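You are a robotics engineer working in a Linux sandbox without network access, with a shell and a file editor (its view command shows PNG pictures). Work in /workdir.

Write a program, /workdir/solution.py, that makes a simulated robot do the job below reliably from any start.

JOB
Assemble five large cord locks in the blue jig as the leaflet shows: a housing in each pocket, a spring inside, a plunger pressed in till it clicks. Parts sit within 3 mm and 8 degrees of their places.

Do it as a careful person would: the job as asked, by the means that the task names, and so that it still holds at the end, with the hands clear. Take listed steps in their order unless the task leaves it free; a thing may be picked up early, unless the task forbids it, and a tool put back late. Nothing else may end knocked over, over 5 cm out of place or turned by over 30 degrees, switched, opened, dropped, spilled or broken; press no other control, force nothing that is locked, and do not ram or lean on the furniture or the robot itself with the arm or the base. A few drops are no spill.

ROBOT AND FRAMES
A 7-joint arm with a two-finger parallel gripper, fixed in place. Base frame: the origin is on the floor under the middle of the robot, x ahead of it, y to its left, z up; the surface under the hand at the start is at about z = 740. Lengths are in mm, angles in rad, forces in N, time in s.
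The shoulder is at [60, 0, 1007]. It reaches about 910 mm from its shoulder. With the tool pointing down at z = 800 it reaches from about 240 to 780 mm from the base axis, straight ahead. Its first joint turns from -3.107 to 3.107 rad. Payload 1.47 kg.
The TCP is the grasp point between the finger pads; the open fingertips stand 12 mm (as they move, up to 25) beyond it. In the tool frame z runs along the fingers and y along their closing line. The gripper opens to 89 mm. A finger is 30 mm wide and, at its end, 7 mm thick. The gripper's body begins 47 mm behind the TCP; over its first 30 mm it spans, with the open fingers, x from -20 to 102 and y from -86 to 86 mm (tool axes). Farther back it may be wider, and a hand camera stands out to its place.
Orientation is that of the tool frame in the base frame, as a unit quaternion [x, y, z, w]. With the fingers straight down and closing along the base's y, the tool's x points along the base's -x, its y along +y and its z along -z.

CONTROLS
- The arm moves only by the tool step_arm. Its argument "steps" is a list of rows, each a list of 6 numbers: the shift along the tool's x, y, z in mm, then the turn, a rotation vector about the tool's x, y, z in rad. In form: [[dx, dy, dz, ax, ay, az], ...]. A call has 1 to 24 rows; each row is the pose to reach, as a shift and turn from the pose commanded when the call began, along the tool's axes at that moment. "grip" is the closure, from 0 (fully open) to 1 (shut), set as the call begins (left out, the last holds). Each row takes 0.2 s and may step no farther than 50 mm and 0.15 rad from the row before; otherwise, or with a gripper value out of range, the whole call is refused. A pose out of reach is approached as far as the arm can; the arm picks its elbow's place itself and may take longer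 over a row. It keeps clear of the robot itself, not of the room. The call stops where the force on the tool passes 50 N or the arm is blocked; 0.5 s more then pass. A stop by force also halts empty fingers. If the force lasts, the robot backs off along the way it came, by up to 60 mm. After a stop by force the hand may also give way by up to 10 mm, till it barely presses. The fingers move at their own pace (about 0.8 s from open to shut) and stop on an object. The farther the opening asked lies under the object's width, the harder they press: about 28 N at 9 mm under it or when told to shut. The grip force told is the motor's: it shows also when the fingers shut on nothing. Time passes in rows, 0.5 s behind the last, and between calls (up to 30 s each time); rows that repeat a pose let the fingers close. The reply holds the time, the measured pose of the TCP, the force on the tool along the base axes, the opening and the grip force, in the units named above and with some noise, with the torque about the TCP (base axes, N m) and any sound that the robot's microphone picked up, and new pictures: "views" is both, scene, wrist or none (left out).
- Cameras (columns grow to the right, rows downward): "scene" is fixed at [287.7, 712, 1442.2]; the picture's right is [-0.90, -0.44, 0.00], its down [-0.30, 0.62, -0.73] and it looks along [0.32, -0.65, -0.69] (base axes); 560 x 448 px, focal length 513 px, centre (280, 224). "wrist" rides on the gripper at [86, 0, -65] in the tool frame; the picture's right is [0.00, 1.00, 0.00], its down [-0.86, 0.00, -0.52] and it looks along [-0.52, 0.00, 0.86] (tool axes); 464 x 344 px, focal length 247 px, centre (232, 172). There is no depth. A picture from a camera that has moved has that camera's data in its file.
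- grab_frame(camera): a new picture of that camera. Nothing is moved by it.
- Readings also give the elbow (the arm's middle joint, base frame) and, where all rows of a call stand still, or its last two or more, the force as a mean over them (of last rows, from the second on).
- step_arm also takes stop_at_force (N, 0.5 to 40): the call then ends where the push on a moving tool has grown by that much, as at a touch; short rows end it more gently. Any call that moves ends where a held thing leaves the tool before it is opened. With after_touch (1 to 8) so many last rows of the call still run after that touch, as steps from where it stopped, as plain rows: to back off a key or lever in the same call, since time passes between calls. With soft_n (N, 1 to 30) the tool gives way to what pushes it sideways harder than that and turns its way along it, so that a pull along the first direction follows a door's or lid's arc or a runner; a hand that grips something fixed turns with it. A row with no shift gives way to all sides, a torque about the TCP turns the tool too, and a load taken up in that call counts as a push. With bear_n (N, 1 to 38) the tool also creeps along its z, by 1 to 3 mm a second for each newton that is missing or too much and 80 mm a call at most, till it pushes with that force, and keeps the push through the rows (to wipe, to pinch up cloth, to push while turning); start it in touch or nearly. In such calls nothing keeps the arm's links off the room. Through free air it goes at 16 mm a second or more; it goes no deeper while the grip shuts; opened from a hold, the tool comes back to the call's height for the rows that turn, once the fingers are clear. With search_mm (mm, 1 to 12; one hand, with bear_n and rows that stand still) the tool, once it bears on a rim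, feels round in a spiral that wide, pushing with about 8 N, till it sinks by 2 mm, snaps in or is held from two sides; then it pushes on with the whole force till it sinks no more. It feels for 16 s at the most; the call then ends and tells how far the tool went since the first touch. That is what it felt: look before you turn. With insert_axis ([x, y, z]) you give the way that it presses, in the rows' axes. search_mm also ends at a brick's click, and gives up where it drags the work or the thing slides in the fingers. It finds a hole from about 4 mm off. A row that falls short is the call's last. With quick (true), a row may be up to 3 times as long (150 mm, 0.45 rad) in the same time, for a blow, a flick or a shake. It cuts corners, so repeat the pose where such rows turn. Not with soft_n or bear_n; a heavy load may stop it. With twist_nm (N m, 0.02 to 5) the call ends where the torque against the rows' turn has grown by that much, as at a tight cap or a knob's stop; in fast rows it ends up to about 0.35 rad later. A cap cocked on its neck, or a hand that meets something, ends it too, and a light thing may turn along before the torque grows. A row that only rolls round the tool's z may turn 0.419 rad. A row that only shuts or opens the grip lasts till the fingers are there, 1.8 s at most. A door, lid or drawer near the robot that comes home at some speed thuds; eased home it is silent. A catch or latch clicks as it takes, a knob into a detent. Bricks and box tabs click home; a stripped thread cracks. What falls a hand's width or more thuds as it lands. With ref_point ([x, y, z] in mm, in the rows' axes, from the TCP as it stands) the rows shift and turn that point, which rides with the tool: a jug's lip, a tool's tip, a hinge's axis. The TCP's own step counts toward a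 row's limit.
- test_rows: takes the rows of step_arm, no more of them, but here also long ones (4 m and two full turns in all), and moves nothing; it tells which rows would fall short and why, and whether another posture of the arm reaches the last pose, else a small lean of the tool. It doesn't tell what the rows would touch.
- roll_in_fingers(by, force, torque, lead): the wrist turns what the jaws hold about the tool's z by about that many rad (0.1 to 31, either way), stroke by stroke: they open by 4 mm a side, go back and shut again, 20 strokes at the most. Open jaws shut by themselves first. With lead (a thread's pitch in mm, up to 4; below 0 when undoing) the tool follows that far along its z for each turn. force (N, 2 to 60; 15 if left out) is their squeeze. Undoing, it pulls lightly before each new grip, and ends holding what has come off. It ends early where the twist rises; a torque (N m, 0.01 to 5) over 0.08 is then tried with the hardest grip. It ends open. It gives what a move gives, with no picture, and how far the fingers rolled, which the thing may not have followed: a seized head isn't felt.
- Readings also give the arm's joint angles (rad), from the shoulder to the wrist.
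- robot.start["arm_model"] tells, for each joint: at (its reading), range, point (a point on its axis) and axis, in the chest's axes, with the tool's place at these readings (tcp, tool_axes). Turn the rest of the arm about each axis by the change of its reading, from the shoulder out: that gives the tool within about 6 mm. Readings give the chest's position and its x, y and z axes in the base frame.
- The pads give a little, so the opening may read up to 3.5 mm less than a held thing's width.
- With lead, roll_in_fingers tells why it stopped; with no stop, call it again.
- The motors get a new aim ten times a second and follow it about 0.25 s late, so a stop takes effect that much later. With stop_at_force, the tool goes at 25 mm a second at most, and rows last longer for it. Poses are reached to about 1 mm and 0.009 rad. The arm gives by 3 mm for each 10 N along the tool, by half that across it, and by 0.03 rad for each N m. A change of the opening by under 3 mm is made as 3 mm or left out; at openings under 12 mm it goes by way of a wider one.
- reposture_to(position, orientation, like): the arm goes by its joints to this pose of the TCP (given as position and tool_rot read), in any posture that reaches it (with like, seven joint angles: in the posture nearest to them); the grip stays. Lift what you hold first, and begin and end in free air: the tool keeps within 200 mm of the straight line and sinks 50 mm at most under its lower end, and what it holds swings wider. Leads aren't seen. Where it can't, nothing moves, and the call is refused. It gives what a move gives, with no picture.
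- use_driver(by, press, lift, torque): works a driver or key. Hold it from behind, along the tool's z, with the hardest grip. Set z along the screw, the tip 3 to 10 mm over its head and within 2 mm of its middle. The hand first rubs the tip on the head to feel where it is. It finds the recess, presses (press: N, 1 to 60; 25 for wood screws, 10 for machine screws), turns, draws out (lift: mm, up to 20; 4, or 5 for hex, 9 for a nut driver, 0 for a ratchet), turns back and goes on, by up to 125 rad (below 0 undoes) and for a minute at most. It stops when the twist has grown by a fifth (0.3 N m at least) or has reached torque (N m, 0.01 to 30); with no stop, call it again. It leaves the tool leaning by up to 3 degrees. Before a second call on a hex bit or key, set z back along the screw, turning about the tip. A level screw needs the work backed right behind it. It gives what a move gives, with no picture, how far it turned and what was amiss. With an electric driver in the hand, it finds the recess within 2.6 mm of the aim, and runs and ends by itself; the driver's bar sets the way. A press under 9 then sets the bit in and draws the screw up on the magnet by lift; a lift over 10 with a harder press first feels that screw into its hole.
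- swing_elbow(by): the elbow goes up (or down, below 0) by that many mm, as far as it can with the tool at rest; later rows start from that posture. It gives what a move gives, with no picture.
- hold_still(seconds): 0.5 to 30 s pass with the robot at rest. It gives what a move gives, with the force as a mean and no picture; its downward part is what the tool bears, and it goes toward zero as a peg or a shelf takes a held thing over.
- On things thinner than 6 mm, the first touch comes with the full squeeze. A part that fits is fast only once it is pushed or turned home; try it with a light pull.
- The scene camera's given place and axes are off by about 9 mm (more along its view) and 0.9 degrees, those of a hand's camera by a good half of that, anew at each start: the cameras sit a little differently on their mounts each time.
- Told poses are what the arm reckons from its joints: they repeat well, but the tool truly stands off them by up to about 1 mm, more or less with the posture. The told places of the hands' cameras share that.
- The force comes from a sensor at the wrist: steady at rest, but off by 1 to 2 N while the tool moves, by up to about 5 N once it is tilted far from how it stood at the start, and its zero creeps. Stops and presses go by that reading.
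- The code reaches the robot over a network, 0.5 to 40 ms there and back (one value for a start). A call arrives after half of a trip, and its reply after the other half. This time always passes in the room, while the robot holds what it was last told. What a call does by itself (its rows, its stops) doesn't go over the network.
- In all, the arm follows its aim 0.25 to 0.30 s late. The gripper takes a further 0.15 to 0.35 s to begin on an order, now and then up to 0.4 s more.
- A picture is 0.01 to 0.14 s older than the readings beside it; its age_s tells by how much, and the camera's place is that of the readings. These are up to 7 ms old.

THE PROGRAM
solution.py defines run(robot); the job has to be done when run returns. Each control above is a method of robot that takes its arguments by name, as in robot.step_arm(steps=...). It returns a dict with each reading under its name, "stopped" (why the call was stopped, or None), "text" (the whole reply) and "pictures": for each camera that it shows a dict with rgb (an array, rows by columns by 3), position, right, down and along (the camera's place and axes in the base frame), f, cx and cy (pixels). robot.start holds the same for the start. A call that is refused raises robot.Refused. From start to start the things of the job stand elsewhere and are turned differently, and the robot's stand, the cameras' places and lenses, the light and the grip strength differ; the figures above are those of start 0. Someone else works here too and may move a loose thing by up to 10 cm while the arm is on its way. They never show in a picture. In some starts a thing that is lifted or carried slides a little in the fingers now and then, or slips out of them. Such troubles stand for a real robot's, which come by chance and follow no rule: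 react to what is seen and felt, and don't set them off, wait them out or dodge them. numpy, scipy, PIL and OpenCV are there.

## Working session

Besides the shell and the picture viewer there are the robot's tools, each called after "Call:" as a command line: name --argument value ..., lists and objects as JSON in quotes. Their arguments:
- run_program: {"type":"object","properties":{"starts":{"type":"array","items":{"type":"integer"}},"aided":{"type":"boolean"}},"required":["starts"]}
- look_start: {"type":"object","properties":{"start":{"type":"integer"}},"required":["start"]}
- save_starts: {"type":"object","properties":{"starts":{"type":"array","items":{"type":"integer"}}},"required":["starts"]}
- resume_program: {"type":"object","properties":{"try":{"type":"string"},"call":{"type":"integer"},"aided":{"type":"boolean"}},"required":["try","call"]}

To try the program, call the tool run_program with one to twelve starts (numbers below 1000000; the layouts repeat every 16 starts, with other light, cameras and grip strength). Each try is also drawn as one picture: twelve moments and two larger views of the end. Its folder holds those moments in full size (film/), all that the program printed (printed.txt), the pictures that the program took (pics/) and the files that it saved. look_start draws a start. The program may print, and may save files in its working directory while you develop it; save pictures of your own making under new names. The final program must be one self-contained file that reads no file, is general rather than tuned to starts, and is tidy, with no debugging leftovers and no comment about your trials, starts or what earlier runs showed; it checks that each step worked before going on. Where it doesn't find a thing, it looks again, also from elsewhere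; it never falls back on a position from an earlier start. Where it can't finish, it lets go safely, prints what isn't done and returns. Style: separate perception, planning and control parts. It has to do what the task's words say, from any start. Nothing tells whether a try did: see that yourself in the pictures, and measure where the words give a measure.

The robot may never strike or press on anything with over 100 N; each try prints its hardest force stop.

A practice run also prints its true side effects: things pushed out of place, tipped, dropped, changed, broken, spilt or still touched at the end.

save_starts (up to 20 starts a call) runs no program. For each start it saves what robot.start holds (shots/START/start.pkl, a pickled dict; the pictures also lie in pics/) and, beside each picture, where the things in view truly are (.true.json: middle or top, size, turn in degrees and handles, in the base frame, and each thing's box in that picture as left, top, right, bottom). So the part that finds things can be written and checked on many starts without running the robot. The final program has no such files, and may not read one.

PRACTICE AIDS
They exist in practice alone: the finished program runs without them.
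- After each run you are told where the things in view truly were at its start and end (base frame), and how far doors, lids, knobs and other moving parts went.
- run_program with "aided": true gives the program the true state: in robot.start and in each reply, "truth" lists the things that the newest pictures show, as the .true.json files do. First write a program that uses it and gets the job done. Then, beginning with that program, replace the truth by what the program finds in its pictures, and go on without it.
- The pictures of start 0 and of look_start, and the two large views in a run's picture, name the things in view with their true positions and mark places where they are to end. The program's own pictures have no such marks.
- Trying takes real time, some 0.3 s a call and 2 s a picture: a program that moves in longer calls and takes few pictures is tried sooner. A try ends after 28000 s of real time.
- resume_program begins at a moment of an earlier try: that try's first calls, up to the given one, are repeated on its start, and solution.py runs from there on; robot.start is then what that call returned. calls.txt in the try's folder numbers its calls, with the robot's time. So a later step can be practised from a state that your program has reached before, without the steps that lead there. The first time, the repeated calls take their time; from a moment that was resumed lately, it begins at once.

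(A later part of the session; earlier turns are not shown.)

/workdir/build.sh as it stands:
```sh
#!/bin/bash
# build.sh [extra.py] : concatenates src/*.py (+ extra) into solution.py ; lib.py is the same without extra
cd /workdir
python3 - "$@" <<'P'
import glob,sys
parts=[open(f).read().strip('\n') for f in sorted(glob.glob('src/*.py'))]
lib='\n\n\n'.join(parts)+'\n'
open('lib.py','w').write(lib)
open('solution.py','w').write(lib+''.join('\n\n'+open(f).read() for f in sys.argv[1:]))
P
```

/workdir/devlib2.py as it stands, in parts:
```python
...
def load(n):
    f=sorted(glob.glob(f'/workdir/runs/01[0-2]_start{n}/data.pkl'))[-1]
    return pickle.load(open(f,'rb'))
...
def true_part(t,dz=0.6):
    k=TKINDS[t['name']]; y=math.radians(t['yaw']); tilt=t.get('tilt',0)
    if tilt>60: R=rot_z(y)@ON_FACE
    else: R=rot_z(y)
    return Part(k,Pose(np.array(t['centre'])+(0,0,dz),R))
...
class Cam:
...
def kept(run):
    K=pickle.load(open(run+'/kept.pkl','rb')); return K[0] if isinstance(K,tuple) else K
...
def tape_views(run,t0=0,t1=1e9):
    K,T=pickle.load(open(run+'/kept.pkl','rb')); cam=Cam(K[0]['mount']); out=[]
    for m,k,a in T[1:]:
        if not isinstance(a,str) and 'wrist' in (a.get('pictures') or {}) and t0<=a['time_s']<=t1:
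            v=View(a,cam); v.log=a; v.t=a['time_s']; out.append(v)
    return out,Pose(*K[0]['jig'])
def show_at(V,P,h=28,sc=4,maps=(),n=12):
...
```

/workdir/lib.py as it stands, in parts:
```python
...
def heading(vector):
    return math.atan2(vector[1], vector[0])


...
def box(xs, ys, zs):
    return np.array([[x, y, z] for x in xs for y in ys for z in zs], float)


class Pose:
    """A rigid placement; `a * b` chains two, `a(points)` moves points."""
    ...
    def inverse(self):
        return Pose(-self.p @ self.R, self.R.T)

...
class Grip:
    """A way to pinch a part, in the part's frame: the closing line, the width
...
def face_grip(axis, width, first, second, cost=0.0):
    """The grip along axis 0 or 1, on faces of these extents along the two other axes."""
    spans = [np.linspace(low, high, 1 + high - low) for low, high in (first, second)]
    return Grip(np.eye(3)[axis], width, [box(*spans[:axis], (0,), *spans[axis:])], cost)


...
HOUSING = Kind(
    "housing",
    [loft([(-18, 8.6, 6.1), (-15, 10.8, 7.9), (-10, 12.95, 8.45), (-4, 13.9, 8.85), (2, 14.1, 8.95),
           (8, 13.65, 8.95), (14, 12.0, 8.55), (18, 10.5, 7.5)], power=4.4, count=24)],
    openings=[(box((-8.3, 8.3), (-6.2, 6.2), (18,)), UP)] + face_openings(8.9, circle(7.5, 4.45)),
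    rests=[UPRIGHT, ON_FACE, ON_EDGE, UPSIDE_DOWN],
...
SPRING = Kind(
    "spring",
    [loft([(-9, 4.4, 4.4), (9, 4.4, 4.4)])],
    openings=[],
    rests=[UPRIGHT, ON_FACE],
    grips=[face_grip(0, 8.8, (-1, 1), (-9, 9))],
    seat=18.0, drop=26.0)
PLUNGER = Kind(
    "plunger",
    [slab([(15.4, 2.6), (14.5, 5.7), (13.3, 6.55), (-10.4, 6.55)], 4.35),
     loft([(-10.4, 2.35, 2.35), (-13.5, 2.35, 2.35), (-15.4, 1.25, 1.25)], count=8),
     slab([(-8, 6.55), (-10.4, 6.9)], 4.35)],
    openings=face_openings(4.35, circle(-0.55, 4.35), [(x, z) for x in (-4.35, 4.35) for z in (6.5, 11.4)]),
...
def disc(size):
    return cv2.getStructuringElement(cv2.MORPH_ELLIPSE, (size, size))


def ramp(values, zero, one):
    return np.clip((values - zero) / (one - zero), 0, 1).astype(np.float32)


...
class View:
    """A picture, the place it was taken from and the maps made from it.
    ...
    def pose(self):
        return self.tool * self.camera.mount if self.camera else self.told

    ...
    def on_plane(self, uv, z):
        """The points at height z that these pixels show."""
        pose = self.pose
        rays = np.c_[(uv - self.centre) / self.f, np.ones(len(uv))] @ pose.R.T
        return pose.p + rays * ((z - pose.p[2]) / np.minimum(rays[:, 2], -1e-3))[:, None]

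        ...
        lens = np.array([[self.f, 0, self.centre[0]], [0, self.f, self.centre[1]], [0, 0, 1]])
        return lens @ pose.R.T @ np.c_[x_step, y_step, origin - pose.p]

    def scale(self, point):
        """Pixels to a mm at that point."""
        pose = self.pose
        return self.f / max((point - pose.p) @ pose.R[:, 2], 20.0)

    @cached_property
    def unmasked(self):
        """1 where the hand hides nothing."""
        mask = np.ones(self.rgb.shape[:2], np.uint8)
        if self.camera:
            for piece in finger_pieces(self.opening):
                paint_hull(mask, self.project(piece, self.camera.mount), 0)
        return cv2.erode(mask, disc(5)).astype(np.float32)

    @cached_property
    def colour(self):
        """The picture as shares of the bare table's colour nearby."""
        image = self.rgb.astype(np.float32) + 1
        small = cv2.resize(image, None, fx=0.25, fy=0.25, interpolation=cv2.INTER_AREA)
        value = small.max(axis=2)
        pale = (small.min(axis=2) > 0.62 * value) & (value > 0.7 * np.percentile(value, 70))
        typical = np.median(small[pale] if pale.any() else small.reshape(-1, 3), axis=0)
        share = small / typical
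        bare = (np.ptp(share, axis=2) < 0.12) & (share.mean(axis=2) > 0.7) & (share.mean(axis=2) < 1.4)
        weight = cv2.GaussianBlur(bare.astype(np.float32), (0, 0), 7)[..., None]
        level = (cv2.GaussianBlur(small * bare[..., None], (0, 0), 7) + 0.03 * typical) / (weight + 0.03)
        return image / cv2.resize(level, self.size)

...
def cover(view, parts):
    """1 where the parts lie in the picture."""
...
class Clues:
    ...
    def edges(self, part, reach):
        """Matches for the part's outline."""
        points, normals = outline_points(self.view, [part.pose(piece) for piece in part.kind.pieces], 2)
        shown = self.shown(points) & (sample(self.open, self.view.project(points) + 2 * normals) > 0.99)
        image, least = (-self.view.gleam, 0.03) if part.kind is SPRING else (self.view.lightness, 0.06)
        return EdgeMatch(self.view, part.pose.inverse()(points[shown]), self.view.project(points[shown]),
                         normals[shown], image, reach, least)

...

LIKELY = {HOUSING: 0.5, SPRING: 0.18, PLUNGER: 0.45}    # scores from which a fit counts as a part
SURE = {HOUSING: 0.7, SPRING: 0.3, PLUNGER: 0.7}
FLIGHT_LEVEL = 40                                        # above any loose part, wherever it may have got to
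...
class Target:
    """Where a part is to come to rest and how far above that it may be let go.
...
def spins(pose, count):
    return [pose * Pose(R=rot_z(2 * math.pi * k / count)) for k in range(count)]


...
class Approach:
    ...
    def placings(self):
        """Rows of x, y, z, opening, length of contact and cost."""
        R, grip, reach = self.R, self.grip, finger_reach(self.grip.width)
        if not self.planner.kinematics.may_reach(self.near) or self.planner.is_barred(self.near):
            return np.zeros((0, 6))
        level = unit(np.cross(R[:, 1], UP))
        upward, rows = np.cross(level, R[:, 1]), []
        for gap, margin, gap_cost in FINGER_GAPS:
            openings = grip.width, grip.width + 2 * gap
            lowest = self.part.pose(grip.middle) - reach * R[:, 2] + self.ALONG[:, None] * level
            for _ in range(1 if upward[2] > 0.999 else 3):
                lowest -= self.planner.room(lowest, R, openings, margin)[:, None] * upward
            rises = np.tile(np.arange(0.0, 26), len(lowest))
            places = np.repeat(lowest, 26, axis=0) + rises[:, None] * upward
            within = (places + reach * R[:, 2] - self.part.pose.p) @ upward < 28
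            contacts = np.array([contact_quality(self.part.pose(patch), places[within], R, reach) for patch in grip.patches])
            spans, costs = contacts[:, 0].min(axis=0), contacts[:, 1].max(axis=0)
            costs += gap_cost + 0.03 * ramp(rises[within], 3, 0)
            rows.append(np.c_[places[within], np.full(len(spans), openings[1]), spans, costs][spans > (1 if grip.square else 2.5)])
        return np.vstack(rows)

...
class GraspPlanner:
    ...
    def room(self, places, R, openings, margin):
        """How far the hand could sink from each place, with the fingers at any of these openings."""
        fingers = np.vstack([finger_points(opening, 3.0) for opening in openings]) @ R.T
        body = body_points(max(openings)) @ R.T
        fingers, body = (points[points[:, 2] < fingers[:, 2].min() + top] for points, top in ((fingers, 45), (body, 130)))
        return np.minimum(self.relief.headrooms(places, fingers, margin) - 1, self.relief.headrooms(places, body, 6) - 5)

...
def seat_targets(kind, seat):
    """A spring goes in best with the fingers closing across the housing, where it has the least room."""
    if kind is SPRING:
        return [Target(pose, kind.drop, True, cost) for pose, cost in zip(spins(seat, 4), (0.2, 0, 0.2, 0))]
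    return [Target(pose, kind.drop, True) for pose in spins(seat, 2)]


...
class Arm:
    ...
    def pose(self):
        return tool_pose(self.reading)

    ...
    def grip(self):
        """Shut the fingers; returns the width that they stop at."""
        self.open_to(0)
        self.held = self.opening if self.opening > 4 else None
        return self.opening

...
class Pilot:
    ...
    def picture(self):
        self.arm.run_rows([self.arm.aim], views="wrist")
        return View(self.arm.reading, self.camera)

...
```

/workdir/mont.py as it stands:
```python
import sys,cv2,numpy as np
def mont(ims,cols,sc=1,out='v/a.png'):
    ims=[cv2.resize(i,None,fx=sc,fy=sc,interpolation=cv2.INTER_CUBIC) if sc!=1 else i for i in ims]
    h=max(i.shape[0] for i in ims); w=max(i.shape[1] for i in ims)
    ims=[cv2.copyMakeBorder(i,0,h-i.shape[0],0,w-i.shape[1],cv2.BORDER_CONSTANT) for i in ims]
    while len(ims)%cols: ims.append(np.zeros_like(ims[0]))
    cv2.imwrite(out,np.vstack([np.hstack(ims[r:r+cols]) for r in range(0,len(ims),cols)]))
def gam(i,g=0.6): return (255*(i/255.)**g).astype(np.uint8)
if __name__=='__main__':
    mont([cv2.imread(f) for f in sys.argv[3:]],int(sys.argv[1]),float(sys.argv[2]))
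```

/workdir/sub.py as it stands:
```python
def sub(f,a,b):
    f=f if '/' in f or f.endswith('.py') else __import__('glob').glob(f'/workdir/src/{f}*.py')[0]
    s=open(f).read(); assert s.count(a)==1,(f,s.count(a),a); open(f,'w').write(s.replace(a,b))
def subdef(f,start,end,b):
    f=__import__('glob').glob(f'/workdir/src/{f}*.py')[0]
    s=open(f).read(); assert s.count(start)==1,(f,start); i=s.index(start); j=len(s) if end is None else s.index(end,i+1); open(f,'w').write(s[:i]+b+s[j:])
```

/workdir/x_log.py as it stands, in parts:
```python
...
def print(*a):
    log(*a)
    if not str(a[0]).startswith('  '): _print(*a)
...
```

View /workdir/v/a.png

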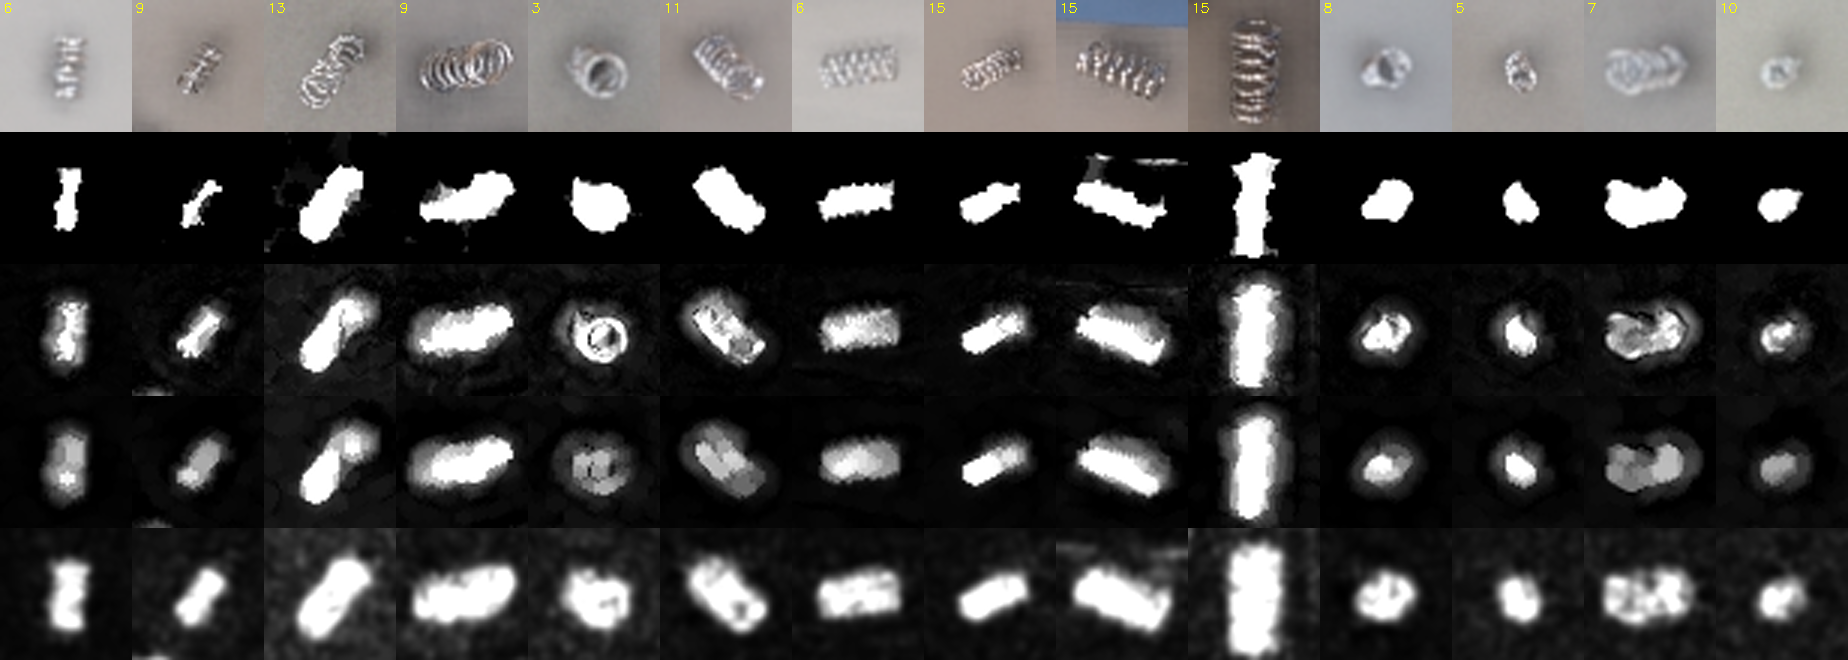

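```bash
cd /workdir && cat > t_wire2.py <<'E'
from devlib2 import *
D=pickle.load(open('v/wdata.pkl','rb'))[::2]
M=cv2.morphologyEx; G=lambda a,s:cv2.GaussianBlur(a,(0,0),s)
S=[]
for s,r,m,J in D:
    v=View(r,Cam(m)); J=Pose(*J)
    sp=[true_part(t) for t in r['truth'] if t['name']=='large spring']
    st=cover(v,[p for p in sp if not p.lying and p.pose.p[2]<752]); ly=cover(v,[p for p in sp if p.lying]); al=cover(v,sp)
    px=np.indices(st.shape)[::-1].reshape(2,-1).T; x,y,_=J.inverse()(v.on_plane(px,J.p[2])).T.reshape(3,*st.shape)
    field=(np.abs(x)<280)&(y<180)&(v.unmasked>0)
    ring=lambda a:(cv2.dilate(a,disc(9))>0)&(al==0)&field
    S.append((v,(st>0)&field,(ly>0)&field,ring(st|ly),field&(cv2.dilate(al,disc(9))==0)))
def ev(name,f):
    a=np.zeros((5,2)); per=[]
    for v,st,ly,ring,far in S:
        w=f(v); o=M(w,cv2.MORPH_OPEN,disc(7))
        for i,(k,im) in enumerate(((st,w),(ly,w),(ring,w),(far,w),(far,o))): a[i]+=im[k].sum(),k.sum()
        if st.sum()>60: per.append(w[st].mean())
    r=a[:,0]/a[:,1]; print(f'{name:40s} stand {r[0]:.2f} (p5 {np.percentile(per,5):.2f}) lying {r[1]:.2f} ring {r[2]:.3f} far {r[3]*1000:.1f} blobs {r[4]*1000:.2f}')
def resid(v,k,pre):
    key=f'_r{k}{pre}'
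    if key not in v.__dict__:
        g=G(v.colour.mean(axis=2),pre)
        med=cv2.medianBlur(g,5) if k==5 else cv2.medianBlur(np.clip(g*160,0,255).astype(np.uint8),k)/np.float32(160)+0.003
        v.__dict__[key]=g-med,med
    return v.__dict__[key]
if __name__=='__main__':
  ev('old',lambda v:v.wire)
  for k,pre,cap,sg,mode,lo,hi in itertools.product((5,7),(0.5,),(0.06,),(1.3,1.8),('sum','min'),(0.3,0.45),(0.25,)):
    def f(v):
        d,med=resid(v,k,pre); p,n=G(np.clip(d,0,cap),sg)/cap,G(np.clip(-d,0,cap),sg)/cap
        e=p+n if mode=='sum' else 3*np.minimum(p,n)
        return ramp(e,lo,lo+hi)*ramp(med,0.4,0.55)
    ev(str((k,pre,cap,sg,mode,lo,hi)),f)
E
python3 t_wire2.py
```

```text
old                                      stand 0.77 (p5 0.51) lying 0.58 ring 0.028 far 3.4 blobs 1.28
(5, 0.5, 0.06, 1.3, 'sum', 0.3, 0.25)    stand 0.92 (p5 0.83) lying 0.86 ring 0.124 far 7.4 blobs 0.90
(5, 0.5, 0.06, 1.3, 'sum', 0.45, 0.25)   stand 0.78 (p5 0.61) lying 0.71 ring 0.041 far 2.8 blobs 0.19
(5, 0.5, 0.06, 1.3, 'min', 0.3, 0.25)    stand 0.81 (p5 0.56) lying 0.76 ring 0.093 far 4.0 blobs 0.16
(5, 0.5, 0.06, 1.3, 'min', 0.45, 0.25)   stand 0.68 (p5 0.39) lying 0.64 ring 0.042 far 1.6 blobs 0.02
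(5, 0.5, 0.06, 1.8, 'sum', 0.3, 0.25)    stand 0.92 (p5 0.82) lying 0.86 ring 0.124 far 5.9 blobs 1.19
(5, 0.5, 0.06, 1.8, 'sum', 0.45, 0.25)   stand 0.75 (p5 0.57) lying 0.68 ring 0.029 far 1.6 blobs 0.23
(5, 0.5, 0.06, 1.8, 'min', 0.3, 0.25)    stand 0.89 (p5 0.72) lying 0.84 ring 0.135 far 4.8 blobs 0.66
(5, 0.5, 0.06, 1.8, 'min', 0.45, 0.25)   stand 0.78 (p5 0.53) lying 0.72 ring 0.056 far 1.8 blobs 0.16
(7, 0.5, 0.06, 1.3, 'sum', 0.3, 0.25)    stand 0.95 (p5 0.89) lying 0.91 ring 0.242 far 15.7 blobs 3.81
(7, 0.5, 0.06, 1.3, 'sum', 0.45, 0.25)   stand 0.87 (p5 0.76) lying 0.81 ring 0.114 far 8.0 blobs 1.65
(7, 0.5, 0.06, 1.3, 'min', 0.3, 0.25)    stand 0.79 (p5 0.59) lying 0.74 ring 0.105 far 6.8 blobs 0.23
(7, 0.5, 0.06, 1.3, 'min', 0.45, 0.25)   stand 0.66 (p5 0.43) lying 0.62 ring 0.055 far 3.1 blobs 0.04
(7, 0.5, 0.06, 1.8, 'sum', 0.3, 0.25)    stand 0.95 (p5 0.90) lying 0.92 ring 0.249 far 14.3 blobs 4.63
(7, 0.5, 0.06, 1.8, 'sum', 0.45, 0.25)   stand 0.85 (p5 0.74) lying 0.79 ring 0.096 far 6.1 blobs 1.76
(7, 0.5, 0.06, 1.8, 'min', 0.3, 0.25)    stand 0.89 (p5 0.74) lying 0.82 ring 0.158 far 8.8 blobs 1.20
(7, 0.5, 0.06, 1.8, 'min', 0.45, 0.25)   stand 0.78 (p5 0.59) lying 0.71 ring 0.076 far 3.8 blobs 0.37
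```

```bash
cd /workdir && cat > t_wire3.py <<'E'
from t_wire2 import *
print(sorted({round(float(np.median(np.abs(resid(v,5,0.5)[0]))),3) for v,*_ in S}))
for pre,cap,sg,kn,lo in itertools.product((0.4,0.6),(0.03,0.05),(1.2,),(2,3.5),(0.25,0.35)):
    def f(v):
        d,med=resid(v,5,pre); d=np.abs(d); fl=kn*np.median(d)
        return ramp(G(ramp(d,fl,fl+cap),sg),lo,lo+0.3)*ramp(med,0.4,0.55)
    ev(str((pre,cap,sg,kn,lo)),f)
E
python3 t_wire3.py; cat t_find.py; cat t_close.py | head -40
```

```text
[0.002, 0.003, 0.004, 0.005, 0.006, 0.007, 0.008]
(0.4, 0.03, 1.2, 2, 0.25)                stand 0.94 (p5 0.88) lying 0.92 ring 0.198 far 14.9 blobs 1.78
(0.4, 0.03, 1.2, 2, 0.35)                stand 0.90 (p5 0.80) lying 0.87 ring 0.124 far 8.8 blobs 0.72
(0.4, 0.03, 1.2, 3.5, 0.25)              stand 0.91 (p5 0.82) lying 0.89 ring 0.134 far 10.1 blobs 0.94
(0.4, 0.03, 1.2, 3.5, 0.35)              stand 0.85 (p5 0.70) lying 0.83 ring 0.079 far 5.9 blobs 0.39
(0.4, 0.05, 1.2, 2, 0.25)                stand 0.91 (p5 0.82) lying 0.88 ring 0.121 far 9.1 blobs 0.83
(0.4, 0.05, 1.2, 2, 0.35)                stand 0.84 (p5 0.70) lying 0.80 ring 0.066 far 5.2 blobs 0.32
(0.4, 0.05, 1.2, 3.5, 0.25)              stand 0.87 (p5 0.75) lying 0.85 ring 0.084 far 6.8 blobs 0.51
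(0.4, 0.05, 1.2, 3.5, 0.35)              stand 0.78 (p5 0.61) lying 0.77 ring 0.043 far 3.8 blobs 0.19
(0.6, 0.03, 1.2, 2, 0.25)                stand 0.94 (p5 0.88) lying 0.92 ring 0.198 far 10.8 blobs 1.58
(0.6, 0.03, 1.2, 2, 0.35)                stand 0.89 (p5 0.78) lying 0.86 ring 0.124 far 6.5 blobs 0.70
(0.6, 0.03, 1.2, 3.5, 0.25)              stand 0.91 (p5 0.80) lying 0.89 ring 0.147 far 8.3 blobs 1.08
(0.6, 0.03, 1.2, 3.5, 0.35)              stand 0.84 (p5 0.68) lying 0.83 ring 0.088 far 5.1 blobs 0.49
(0.6, 0.05, 1.2, 2, 0.25)                stand 0.89 (p5 0.78) lying 0.85 ring 0.111 far 6.7 blobs 0.81
(0.6, 0.05, 1.2, 2, 0.35)                stand 0.80 (p5 0.63) lying 0.76 ring 0.058 far 4.0 blobs 0.34
(0.6, 0.05, 1.2, 3.5, 0.25)              stand 0.85 (p5 0.69) lying 0.83 ring 0.083 far 5.6 blobs 0.61
(0.6, 0.05, 1.2, 3.5, 0.35)              stand 0.74 (p5 0.54) lying 0.73 ring 0.042 far 3.3 blobs 0.25
from devlib2 import *
import sys
def restname(p):
    z=p.pose.R[2]
    if abs(z[2])>0.7: return 'upright' if z[2]>0 or p.kind is SPRING else 'upside down'
    return 'on its face' if abs(z[1])>abs(z[0]) or p.kind is SPRING else 'on its edge'
def diff(p,t):
    q=true_part(t); ang=0
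    if t.get('tilt',0)>60: ang=wrap(heading(p.pose.R[:,2])-heading(q.pose.R[:,2]),math.pi if p.kind is SPRING else 2*math.pi)
    elif p.kind is not SPRING: ang=wrap(heading(p.pose.R[:,0])-heading(q.pose.R[:,0]),math.pi)
    return p.pose.p-q.pose.p,math.degrees(ang),restname(p)==restname(q)
if __name__=='__main__':
  for n in map(int,sys.argv[1:]):
    D,V,cam,k,jig=cached(n); g=jig_relief(jig); S=V['survey']+V['jig'][:7]; inv=jig.inverse()
    t0=time.time(); bars=add_bars(g,S); F=Finder(S,g)
    region=np.zeros(Relief.SHAPE,np.float32); region[20:545,135:825]=1
    P=F.search([HOUSING,SPRING,PLUNGER],region); T=list(D['things']); good={k.name:[] for k in TKINDS.values()}; false=[]
    for p in P:
        m=[t for t in T if TKINDS[t['name']] is p.kind and np.linalg.norm(p.pose.p-t['centre'])<6]
        if m:
            T.remove(m[0]); d,a,same=diff(p,m[0]); good[p.kind.name].append(round(p.score,2))
            if np.abs(d).max()>1.8 or abs(a)>8 or not same or p.score<(0.3 if p.kind is SPRING else 0.55): print('   off',p.kind.name,restname(p),m[0]['centre'],d,round(a),round(p.score,2),np.array(p.detail))
        else: false.append(f'{p.kind.name[0]}/{restname(p)[-4:]}{inv(p.pose.p).round().astype(int).tolist()} {p.score:.2f}'.replace(', ',','))
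    print(n,f'{time.time()-t0:.0f}s',{k[0]:(min(v),max(v)) for k,v in good.items() if v},'MISSED' if T else '',[(t['name'],t['centre']) for t in T],'false:',*false[:4])
from devlib2 import *
from t_find import diff,restname
import sys
allr={}
for n in map(int,sys.argv[1:]):
    D,V,cam,k,jig=cached(n); g=jig_relief(jig); S=V['survey']+V['jig'][:7]; inv=jig.inverse()
    bars=add_bars(g,S); t0=time.time(); R={}
    P=[true_part(t) for t in D['things']]
    for t,p in zip(D['things'],P):
        vs=[v for v in V['close'] if np.allclose(v.log['thing'],t['centre'])]
        if not vs: continue
        F=Finder(vs,g,[q for q in P if q is not p])
        q=F.best_fit([Part(p.kind,p.pose.nudged(np.array([1.5,-1,0,0,0,0.05]))).end_for_end()],F.clues,reaches=(5,3,2))
        if q is None: print('   none',t['name'],t['centre']); continue
        d,a,same=diff(q,t); R.setdefault(p.kind.name,[]).append(np.r_[d,a,q.score])
        if abs(a)>5 or not same or q.score<(0.4 if q.kind is SPRING else 0.6): print('   off',p.kind.name,restname(q),t['centre'],len(vs),d,round(a),round(q.score,2),np.array(q.detail))
    A=np.vstack([x for r in R.values() for x in r]); m=np.median(A[:,:3],axis=0)
    print(n,f'{time.time()-t0:.0f}s','jigz',jig.p[2].round(1),'med',m,*[f'{k[0]}:{np.abs(np.array(r)[:,:3]-m).max(0)} {np.array(r)[:,4].min():.2f}' for k,r in R.items()])
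```

```bash
cd /workdir && cp -r src v/src_016 && python3 - <<'E'
from sub import *
subdef('20','    @cached_property\n    def gleam','    @cached_property\n    def lightness','''    @cached_property
    def lines(self):
        """How densely fine lines, light or dark, cover the picture."""
        grey = cv2.GaussianBlur(self.colour.mean(axis=2), (0, 0), 0.5)
        smooth = cv2.medianBlur(grey, 5)
        fine = np.abs(grey - smooth)
        grain = 2.5 * np.median(fine)
        return np.minimum(cv2.GaussianBlur(ramp(fine, grain, grain + 0.04), (0, 0), 1.2) * ramp(smooth, 0.33, 0.48), 0.8)

    @cached_property
    def wire(self):
        """1 for the coils of a spring."""
        return ramp(self.lines, 0.3, 0.6)

''')
sub('26','(-self.view.gleam, 0.03)','(-self.view.lines, 0.1)')
E
./build.sh x_log.py; (python3 t_find.py 0 1 2 3 4 5 6 7 > v/f1.txt &  python3 t_find.py 8 9 10 11 12 13 14 15 > v/f2.txt; wait); cat v/f1.txt v/f2.txt | cut -c1-260
```

```text
0 39s {'h': (1.0, 1.05), 's': (0.58, 0.72), 'p': (0.94, 1.04)}  [] false: h/ight[296,50,18] 0.45 h/ight[354,50,18] 0.40 p/ight[-326,164,15] 0.39 s/face[-348,91,4] 0.26
   off plunger on its face [695.0, 184.0, 745.0] [ 0.1  -1.87 -0.16] 0 0.99 [0.98 0.77 0.99 0.08]
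   off spring upright [706.0, 309.0, 749.0] [-0.01 -2.17  0.46] 0 0.72 [0.75 0.6  0.96 0.  ]
   off spring upright [784.0, 318.0, 749.0] [-0.15 -2.12  0.44] 0 0.65 [0.69 0.6  0.95 0.  ]
   off spring upright [722.0, 365.0, 749.0] [-0.23 -2.47  0.45] 0 0.53 [0.58 0.6  0.92 0.  ]
   off spring upright [667.0, 255.0, 749.0] [ 0.05 -1.88  0.53] 0 0.4 [0.46 0.6  0.85 0.  ]
1 42s {'h': (0.95, 1.05), 's': (0.4, 0.72), 'p': (0.8, 1.03)}  [] false: h/down[359,49,18] 0.41 h/ight[296,50,18] 0.28 s/ight[327,-30,9] 0.19 p/face[-330,167,4] 0.19
2 34s {'h': (0.83, 1.05), 's': (0.65, 0.73), 'p': (0.83, 1.04)}  [] false: h/ight[354,50,18] 0.36 p/edge[-327,162,7] 0.34 h/down[299,50,18] 0.30 s/ight[-275,183,9] 0.23
3 36s {'h': (0.8, 1.03), 's': (0.58, 0.65), 'p': (0.99, 1.06)}  [] false: h/ight[296,50,18] 0.46 h/ight[354,50,18] 0.41 p/edge[-326,164,7] 0.35 p/face[-268,216,4] 0.31
4 36s {'h': (0.86, 1.03), 's': (0.51, 0.65), 'p': (0.99, 1.08)}  [] false: h/ight[295,50,18] 0.36 h/ight[355,50,18] 0.36 s/face[-301,195,4] 0.29 p/edge[-327,165,7] 0.28
5 32s {'h': (0.99, 1.02), 's': (0.52, 0.73), 'p': (0.89, 1.08)}  [] false: h/ight[296,50,18] 0.45 h/ight[353,50,18] 0.45 p/edge[-326,163,7] 0.34 s/face[-297,194,4] 0.33
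6 35s {'h': (0.91, 1.01), 's': (0.53, 0.74), 'p': (0.93, 1.04)}  [] false: h/ight[355,51,18] 0.47 h/ight[296,51,18] 0.38 s/face[-348,91,4] 0.28 p/edge[-328,154,7] 0.26
7 33s {'h': (0.93, 1.0), 's': (0.46, 0.62), 'p': (1.0, 1.05)}  [] false: h/ight[296,50,18] 0.44 h/face[358,56,9] 0.41 p/edge[-327,158,7] 0.26 p/edge[-271,-65,7] -0.13
   off plunger on its face [538.0, 293.0, 745.0] [-1.75  0.3  -1.97] 0 1.03 [0.97 0.87 0.98 0.07]
   off plunger on its face [693.0, 60.0, 745.0] [-1.78  0.67 -1.95] 0 1.01 [0.98 0.74 0.98 0.03]
   off plunger on its face [742.0, -18.0, 745.0] [-1.2   1.18 -1.89] 0 0.97 [0.93 0.77 0.97 0.  ]
   off plunger on its face [795.0, -44.0, 745.0] [-1.5  1.4 -1.9] 0 0.9 [0.93 0.61 0.97 0.03]
8 37s {'h': (0.85, 0.99), 's': (0.51, 0.67), 'p': (0.9, 1.06)}  [] false: s/face[-294,191,4] 0.41 h/ight[355,50,18] 0.38 p/edge[-327,162,7] 0.32 p/face[299,50,4] 0.26
   off plunger upside down [643.0, -330.0, 762.0] [ 0.02  1.24 -0.56] -4 0.39 [0.45 0.6  0.92 0.11]
9 37s {'h': (0.99, 1.05), 's': (0.57, 0.75), 'p': (0.39, 1.07)}  [] false: h/ight[296,50,18] 0.47 p/edge[-326,166,7] 0.40 h/ight[354,50,18] 0.40 s/ight[-276,183,9] 0.27
10 33s {'h': (0.78, 0.97), 's': (0.46, 0.61), 'p': (0.97, 1.06)}  [] false: h/ight[296,50,18] 0.48 p/edge[-328,172,7] 0.33 p/face[360,49,4] 0.31 s/face[-281,183,4] 0.25
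11 35s {'h': (0.87, 1.04), 's': (0.44, 0.69), 'p': (1.01, 1.06)}  [] false: h/ight[296,50,18] 0.44 h/ight[354,50,18] 0.39 p/edge[-327,163,7] 0.30 s/face[-305,193,4] 0.28
12 37s {'h': (0.9, 1.05), 's': (0.65, 0.81), 'p': (0.98, 1.07)}  [] false: p/face[299,50,4] 0.35 p/edge[-326,165,7] 0.29 h/down[357,53,18] 0.27 s/face[-289,193,4] 0.23
13 33s {'h': (0.92, 1.01), 's': (0.58, 0.78), 'p': (0.98, 1.03)}  [] false: h/ight[354,51,18] 0.46 h/ight[296,50,18] 0.43 p/edge[-328,163,7] 0.32 s/face[-299,195,4] 0.31
14 33s {'h': (0.82, 1.03), 's': (0.66, 0.78), 'p': (0.76, 1.0)}  [] false: h/ight[296,50,18] 0.50 p/edge[-330,170,7] 0.34 p/edge[-268,96,7] 0.19 s/face[-276,211,4] 0.11
15 34s {'h': (0.93, 1.02), 's': (0.46, 0.66), 'p': (0.93, 1.07)}  [] false: h/ight[296,49,18] 0.47 h/ight[354,49,18] 0.42 s/ight[329,-33,9] 0.38 p/edge[-326,163,7] 0.37
```

```bash
cd /workdir && cat > t_slip.py <<'E'
from devlib2 import *
import sys
for run in sys.argv[1:]:
    K,T=pickle.load(open(run+'/kept.pkl','rb')); J=Pose(*K[0]['jig']).inverse(); T=[t for t in T[1:] if not isinstance(t[2],str)]
    tg=None; n=0
    for i,(m,k,a) in enumerate(T):
        if k.get('grip')==1.0 and a['opening']>4: tg=i; n+=1
        elif 'grip' in k: tg=None
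        elif tg is not None and (a['opening']<4 or 'left the' in str(a['stopped'])):
            print(run[5:],'grip#',n,'w',T[tg][2]['opening'],'t',round(a['time_s']),'after',round(a['time_s']-T[tg][2]['time_s'],1),m,len(k.get('steps',[])),'from',J(T[tg][2]['position']).round(),'at',J(a['position']).round(),a.get('heard'),str(a['stopped'])[:40]); tg=None
    print(run[5:],n,'grips')
E
python3 t_slip.py runs/016_start{3,6,9,10,11,15,5,7,8}
```

```text
016_start3 grip# 14 w 13.7 t 688 after 9.7 reposture_to 0 from [ -30. -144.   27.] at [ -9. -63. 112.] None the held thing left the tool; the comman
016_start3 grip# 15 w 9.6 t 725 after 3.4 step_arm 5 from [ 11. -44.  27.] at [ 11. -47.  75.] None stopped in row 1: the held thing left th
016_start3 19 grips
016_start6 grip# 28 w 13.6 t 1199 after 6.6 step_arm 15 from [-111. -119.   27.] at [-58. -29.  90.] None stopped in row 13: the held thing left t
016_start6 35 grips
016_start9 grip# 4 w 18.1 t 220 after 7.4 step_arm 23 from [ 49. -54.  41.] at [  9. -34.  89.] None stopped in row 19: the held thing left t
016_start9 grip# 11 w 8.8 t 470 after 4.9 step_arm 13 from [151.  96.  47.] at [116.  53.  89.] None stopped in row 5: the held thing left th
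016_start9 17 grips
016_start10 grip# 12 w 13.7 t 585 after 4.5 step_arm 11 from [-88. -94.  26.] at [ -40. -124.   74.] None stopped in row 6: the held thing left th
016_start10 grip# 14 w 13.7 t 652 after 6.6 reposture_to 0 from [  19. -153.   29.] at [ -10. -109.  114.] None the held thing left the tool; the comman
016_start10 grip# 17 w 13.7 t 804 after 8.3 step_arm 24 from [135. -89.  29.] at [  2. -55.  90.] None stopped in row 24: the held thing left t
016_start10 20 grips
016_start11 grip# 14 w 13.7 t 1292 after 8.6 reposture_to 0 from [ -69. -206.   28.] at [  -6. -114.  113.] None the held thing left the tool; the comman
016_start11 16 grips
016_start15 grip# 7 w 8.8 t 336 after 5.6 step_arm 10 from [-116. -156.   34.] at [-45. -30.  89.] None stopped in row 10: the held thing left t
016_start15 17 grips
016_start5 24 grips
016_start7 29 grips
016_start8 18 grips
```

```bash
cd /workdir && python3 -c "
from devlib2 import *
from mont import mont
V,J=tape_views('runs/016_start10',805); P=(418,-473,768); print(J.inverse()(P))
print([(t['centre'],t.get('tilt'),t['yaw']) for v in V for t in v.log['truth'] if t['name']=='large plunger' and np.linalg.norm(np.array(t['centre'])-P)<15][:1],math.degrees(heading(J.R[:,0])))
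mont(show_at(V,P,45,3,(),12),6)
"
```

```text
[19.64 -9.7  27.67]
[([418.0, -472.0, 768.0], 90, 12.0)] -134.8928281016845
```

View /workdir/v/a.png

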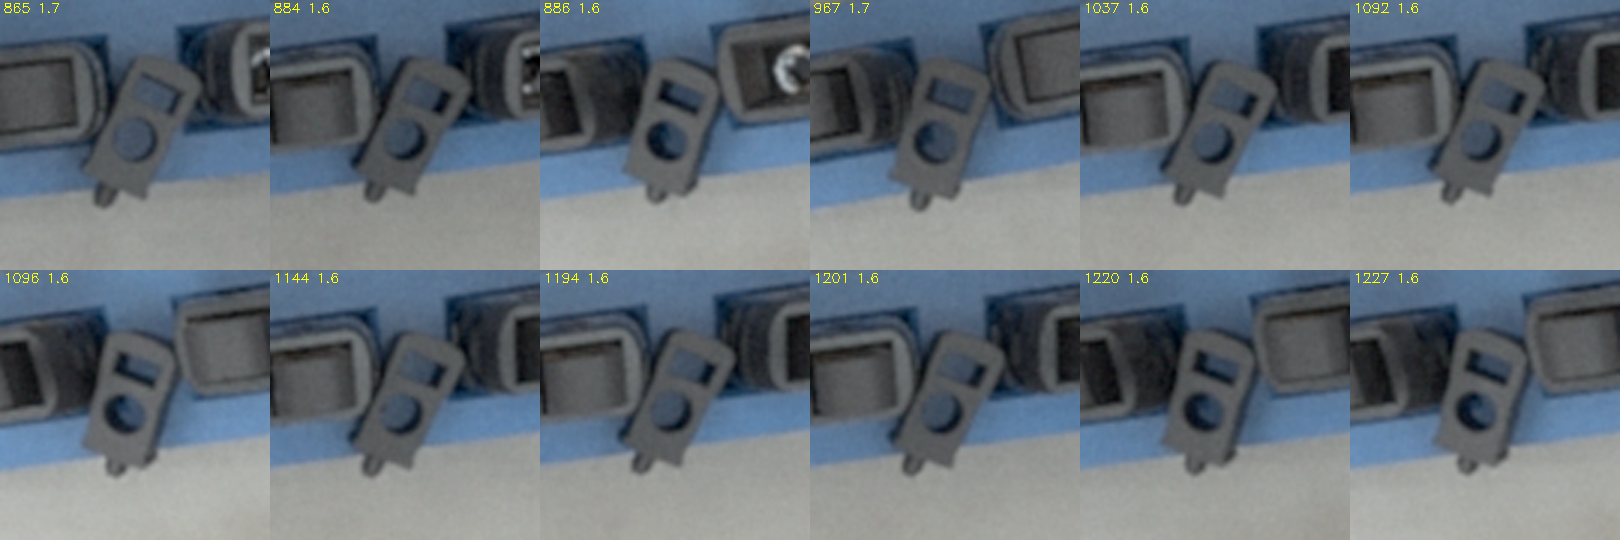

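```bash
cd /workdir && cat t_slide.py | head -20; python3 t_slide.py runs/016_start* 2>&1 | cut -c1-170 | head -30; for s in 3 5 8 9 10 11 12 15; do echo == $s; grep -h "lower\|SEAT\|doesn't" runs/016_start$s/log.txt | awk '/SEAT/{h=$0;n=0;next} /lower/{n++; if(n==1)f=$0; else {if(n==2){print h; print f}; print}} /doesn/{print}' | cut -c1-150 | sed 's/lower//; s/ at / /' | awk '{ if ($0 ~ /SEAT/) printf "\n%s %s %s %s %s %s %s %s %s |", $1,$2,$3,$7,$9,$10,$12,$13,$14; else if ($0 ~ /doesn/) printf " FAIL"; else printf " %s", $4 }'; echo; done
```

```text
from devlib2 import *
import sys
for run in sys.argv[1:]:
    K=kept(run); out=[]
    for i,r in enumerate(K):
        if r['tag'] in('lift','hand') and r.get('truth'):
            w=r['what']; P=tool_pose(r)*Pose(*w['hold']).inverse()
            T=[t for t in r['truth'] if t['name']=='large '+w['kind']]
            if not T: continue
            t=min(T,key=lambda t:np.linalg.norm(t['centre']-P.p)); d=t['centre']-P.p+(0,0,0.55)
            dt=t['tilt']-math.degrees(math.acos(min(1,P.R[2,2])))
            if np.linalg.norm(d)>1.5 or abs(dt)>2.5: print(run[-8:],i,r['tag'],w['kind'],'base',d,'tool',d@tool_pose(r).R,'dtilt %.0f'%dt)
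_start10 33 lift spring base [ 0.6  -1.66  0.19] tool [ 1.76 -0.15  0.12] dtilt -0
_start10 54 hand plunger base [ 1.24 -1.4   1.31] tool [-2.28 -0.12  0.2 ] dtilt 1
_start10 59 lift plunger base [-0.65 -0.02  1.36] tool [ 1.45  0.18 -0.4 ] dtilt 0
_start11 72 hand plunger base [ 1.34 -0.94  0.7 ] tool [-1.48 -0.94  0.32] dtilt -0
_start13 70 hand plunger base [-1.95 -0.15  1.22] tool [-2.3   0.15 -0.09] dtilt 1
_start14 87 lift plunger base [-0.38 -0.23  1.47] tool [ 0.29  0.34 -1.47] dtilt 0
_start15 36 hand spring base [ 0.61 -0.87 -1.2 ] tool [-1.4   0.62  0.48] dtilt 1
6_start5 69 hand plunger base [ 2.78 -0.45  1.48] tool [2.92 0.45 1.18] dtilt -0
6_start5 74 lift plunger base [ 0.62 -0.44  1.79] tool [ 1.76 -0.47 -0.69] dtilt -0
6_start5 80 hand plunger base [ 0.88 -0.14  1.24] tool [-1.47 -0.14 -0.39] dtilt -0
6_start6 51 lift spring base [2.03 0.45 0.32] tool [ 2.08 -0.07 -0.33] dtilt -2
6_start7 51 hand plunger base [ 0.82 -0.87  0.92] tool [1.21 0.87 0.24] dtilt -0
6_start7 56 hand plunger base [-0.04 -1.09  1.6 ] tool [ 1.37  1.08 -0.83] dtilt -0
6_start7 64 lift plunger base [-0.   -1.73 -0.02] tool [-1.34 -0.51  0.95] dtilt 0
6_start7 75 lift plunger base [ 0.67 -0.91  1.33] tool [ 0.85  0.74 -1.34] dtilt 0
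6_start8 1 lift housing base [ 1.1  -0.39  1.37] tool [ 0.9   0.74 -1.37] dtilt -0
6_start8 2 hand housing base [ 0.9  -0.22  1.37] tool [-0.22  0.9  -1.37] dtilt -0
6_start8 9 lift housing base [ 0.72 -0.75  1.83] tool [-0.14  1.03 -1.83] dtilt -0
6_start8 10 hand housing base [ 1.11 -1.84  1.33] tool [-1.85  1.1  -1.33] dtilt -0
6_start8 13 lift housing base [ 0.75 -0.23  1.3 ] tool [ 0.72  0.31 -1.3 ] dtilt -1
6_start8 17 lift housing base [ 0.42 -0.29  1.73] tool [ 0.43 -0.28 -1.73] dtilt -0
6_start8 21 lift spring base [ 0.89 -0.83  0.91] tool [ 0.95  0.76 -0.9 ] dtilt -1
6_start8 22 hand spring base [ 1.37 -0.67  1.61] tool [-0.67  1.37 -1.61] dtilt -0
6_start8 25 lift spring base [1.09 0.1  1.68] tool [ 1.37 -0.08 -1.47] dtilt -0
6_start8 26 hand spring base [ 1.46 -0.66  1.3 ] tool [-0.43  1.46 -1.39] dtilt 1
6_start8 29 lift spring base [ 0.57 -0.99  1.7 ] tool [ 0.45  1.06 -1.7 ] dtilt 1
6_start8 30 hand spring base [ 1.13 -0.57  1.23] tool [-0.58  1.13 -1.23] dtilt 1
6_start8 33 lift spring base [ 1.88 -0.75  0.83] tool [ 1.83  0.86 -0.84] dtilt -1
6_start8 34 hand spring base [ 0.74 -0.81  1.13] tool [-0.81  0.74 -1.13] dtilt -0
6_start8 38 hand spring base [ 1.03 -1.24  0.21] tool [-0.89  1.03 -0.88] dtilt 1
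== 3

548 plunger 1 sq13.7 t45 y-59 t-45 y167 tip[0.0,8.0,1.0] | [-0.56,0.02,0.45] [-0.2,-0.1,-0.18]
809 plunger 3 sq13.7 t45 y-38 t-45 y177 tip[0.0,-8.0,1.0] | [0.04,0.24,-0.48] [-0.26,0.36,-0.12]
== 5

165 housing 2 sq17.9 t0 y46 t0 y77 tip[0.0,0.0,-1.0] | [0.26,0.35,4.71] [0.56,0.65,5.01] [0.16,-0.45,4.91] [0.96,-0.35,4.51] [-0.24,-0.15,4.61] [0.16,2.55,18.21] [-0.64,-1.65,17.01] FAIL
647 plunger 1 sq13.7 t-35 y43 t55 y-18 tip[0.0,6.0,1.0] | [0.02,-0.02,0.75] [-0.45,0.65,-0.08]
743 plunger 2 sq13.7 t-40 y43 t50 y-13 tip[0.0,7.0,1.0] | [-0.48,0.24,16.39] [-0.08,2.04,16.49] [-0.38,-1.36,16.39] [1.62,0.64,16.59] [-2.08,-0.36,10.69] [-0.08,3.44,9.39] [-0.38,-2.76,9.49] FAIL [0.36,0.09,0.01]
861 plunger 2 sq13.7 t-30 y-44 t60 y-13 tip[-0.0,7.0,-1.0] | [0.32,-0.18,-1.9] [-0.37,0.06,0.11]
945 plunger 3 sq13.7 t-40 y87 t50 y-9 tip[-0.0,7.0,1.0] | [0.22,0.52,7.77] [0.32,2.22,9.47] [0.32,-1.68,-0.73] [0.42,0.46,0.12]
1057 plunger 4 sq13.7 t50 y-92 t-40 y176 tip[0.0,-9.0,1.0] | [-0.08,0.58,19.93] [0.42,1.78,19.83] [-0.38,-1.52,12.93] [2.02,0.68,13.23] [-2.38,0.48,12.93] [0.12,4.18,12.83] [-0.08,-2.92,12.83] FAIL [-0.21,-0.16,-0.01]
== 8

435 spring 4 sq8.8 t35 y3 t35 y81 tip[-0.0,-12.0,10.0] | [-0.05,0.27,-0.86] [-0.05,0.34,0.19]
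502 plunger 0 sq13.7 t-40 y-88 t50 y-26 tip[0.0,7.0,1.0] | [-0.66,0.39,10.73] [0.24,1.89,9.73] [-0.66,-1.51,11.03] [1.04,0.29,0.93]
574 plunger 1 sq13.7 t-35 y81 t55 y-22 tip[0.0,-6.0,3.0] | [-0.66,0.01,11.44] [-0.76,1.81,11.34] [-0.06,-1.39,11.64] [1.14,-0.29,0.94]
647 plunger 2 sq13.7 t-35 y91 t55 y-18 tip[0.0,6.0,1.0] | [0.24,-0.0,0.95] [0.05,-0.29,0.59]
742 plunger 3 sq13.7 t-35 y-88 t55 y-14 tip[-0.0,6.0,1.0] | [-0.16,0.1,1.27] [-0.13,0.37,0.06]
== 9

837 plunger 1 sq13.7 t-40 y-69 t50 y-12 tip[-0.0,7.0,1.0] | [-0.02,0.14,10.67] [0.05,1.06,11.07] [0.05,-1.48,-1.03]
911 plunger 2 sq13.7 t-40 y0 t50 y-8 tip[-0.0,7.0,1.0] | [0.44,0.39,2.06] [0.25,0.34,0.18]
== 10

494 plunger 0 sq13.7 t50 y-84 t-40 y177 tip[0.0,-9.0,1.0] | [-0.26,0.16,0.55] [-0.39,-0.03,-0.16]
698 plunger 1 sq13.7 t50 y93 t-40 y-178 tip[0.0,9.0,1.0] | [0.34,-0.06,10.93] [0.35,1.92,12.83] [0.13,-1.69,-0.47]
824 plunger 2 sq13.7 t50 y-92 t-40 y-174 tip[-0.0,9.0,1.0] | [-0.19,-0.16,-1.64] [0.08,0.19,-0.08]
== 11

1032 spring 4 sq8.8 t0 y9 t0 y-89 tip[0.0,0.0,1.0] | [0.07,0.34,-0.99] [-0.47,0.2,-0.11]
1160 plunger 2 sq13.7 t45 y45 t-45 y172 tip[0.0,8.0,1.0] | [-0.17,0.3,0.22] [0.38,0.09,0.21]
== 12

504 plunger 0 sq13.7 t45 y116 t-45 y173 tip[-0.0,9.0,-3.0] | [0.3,0.16,1.51] [0.19,0.74,-0.0]
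598 plunger 1 sq13.7 t50 y93 t-40 y177 tip[-0.0,9.0,1.0] | [-0.5,-0.24,1.01] [-0.05,0.63,0.1]
772 plunger 3 sq13.7 t55 y17 t-35 y-173 tip[-0.0,10.0,1.0] | [0.4,-0.42,0.93] [-0.7,0.56,-0.18]
== 15

761 plunger 0 sq13.7 t-35 y-135 t55 y-16 tip[-0.0,6.0,3.0] | [-0.1,-0.05,0.11] [-0.3,0.16,0.21]
910 plunger 2 sq13.7 t-40 y69 t50 y-8 tip[0.0,7.0,1.0] | [0.3,0.4,1.7] [0.31,-0.49,0.07] [0.18,-0.27,-0.11]
```

```bash
cd /workdir && cat x_off.py t_plan.py; python3 - <<'E'
from sub import *
sub('15',"grips=[face_grip(0, 8.8, (-1, 1), (-9, 9))],","grips=[Grip(np.eye(3)[0], 8.8, [box((0,), (y,), range(-9, 10)) for y in (-1.6, 1.6)])],")
sub('32',"[spans > (1 if grip.square else 2.5)])","[spans > 2.5])")
sub('32','''    """A spring goes in best with the fingers closing across the housing, where it has the least room."""
    if kind is SPRING:
        return [Target(pose, kind.drop, True, cost) for pose, cost in zip(spins(seat, 4), (0.2, 0, 0.2, 0))]''','''    """A spring is best centred by the fingers along the housing's width, where the mouth doesn't guide it."""
    if kind is SPRING:
        return [Target(pose, kind.drop, True, cost) for pose, cost in zip(spins(seat, 4), (0, 0.2, 0, 0.2))]''')
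sub('28',"LIKELY = {HOUSING: 0.5, SPRING: 0.18, PLUNGER: 0.45}","LIKELY = {HOUSING: 0.5, SPRING: 0.28, PLUNGER: 0.45}")
sub('28',"SURE = {HOUSING: 0.7, SPRING: 0.3, PLUNGER: 0.7}","SURE = {HOUSING: 0.7, SPRING: 0.45, PLUNGER: 0.7}")
E
./build.sh x_log.py
```

```text
_lower=Handler.lower
def lower(self,move):
    if move.part.kind is SPRING and move.target.exact:
        k=int(np.argmin([abs(self.bench.ground.into(move.target.pose.p)[0]-x) for x in POCKET_XS]))
        move.target=Target(move.target.pose.shifted(self.bench.jig.R[:,0]*[1.5,-2,2.5,-2.7,2][k]),move.target.drop,True)
    _lower(self,move)
_ji=Job.__init__
def ji(self,robot):
    _ji(self,robot)
    if os.getcwd().endswith('start5'): Handler.lower=lower
Job.__init__=ji
from devlib2 import *
from t_find import restname
import sys
def desc(P,k):
    t=math.degrees(math.asin(P.R[2,0])); y=math.degrees(wrap(heading(np.cross(UP,P.R[:,1]))-k.outward(P.p)))
    return f'tilt{t:4.0f} yaw{y:5.0f}'
def show(m,k,seat):
    if m is None: return 'NONE'
    direct=seat is not None and np.linalg.norm(m.target.pose.p-seat.p)<1
    tip=m.hold([0,0,24])
    return f"{'direct' if direct else 'STAGE '+restname(Part(m.part.kind,m.target.pose))} {'sq' if m.grip.square else 'SKEW'}{m.grip.width} gap{(m.opening-m.grip.width)/2:.1f} {desc(m.pick,k)} -> {desc(m.place,k)} tip{tip.round(0)} drop{m.drop:.1f} cost{m.cost:.2f}"
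if __name__=='__main__':
  for n in map(int,sys.argv[1:]):
    D,V,cam,k,jig=cached(n); g=jig_relief(jig); S=V['survey']+V['jig'][:7]; bars=add_bars(g,S)
    P=[true_part(t,jig.p[2]-740-(0.6 if t.get('tilt',0)>60 and 'plunger' in t['name'] else 0)) for t in D['things']]
    ob=other_things(g,S,P,*leaflet_foot(jig,S)); print('layout',n)
    inv=jig.inverse(); injig=lambda p: np.abs(inv(p.pose.p)[:2]/(115,15)).max()<1
    seated=[]
    def step(cands,seat):
        for p in cands:
            t0=time.time(); m=plan_move(GraspPlanner(k,ob.with_parts([q for q in P if q is not p]+seated)),p,seat)
            print(' ',p.kind.name[0],inv(p.pose.p).round().astype(int),f'r{p.distance(k.shoulder):.0f}',show(m,k,seat),f'{time.time()-t0:.0f}s',flush=True)
            if m is not None:
                P.remove(p)
                if seat is None or np.linalg.norm(m.target.pose.p-seat.p)>1: P.insert(0,Part(p.kind,m.target.pose)); return 'staged'
                seated.append(Part(p.kind,seat)); return 'done'
    for p in [p for p in P if injig(p)]: step([p],None)
    for kind in KINDS:
        for x in POCKET_XS:
            for _ in range(4):
                if step([p for p in P if p.kind is kind],jig*Pose([x,0,kind.seat]))!='staged': break
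```

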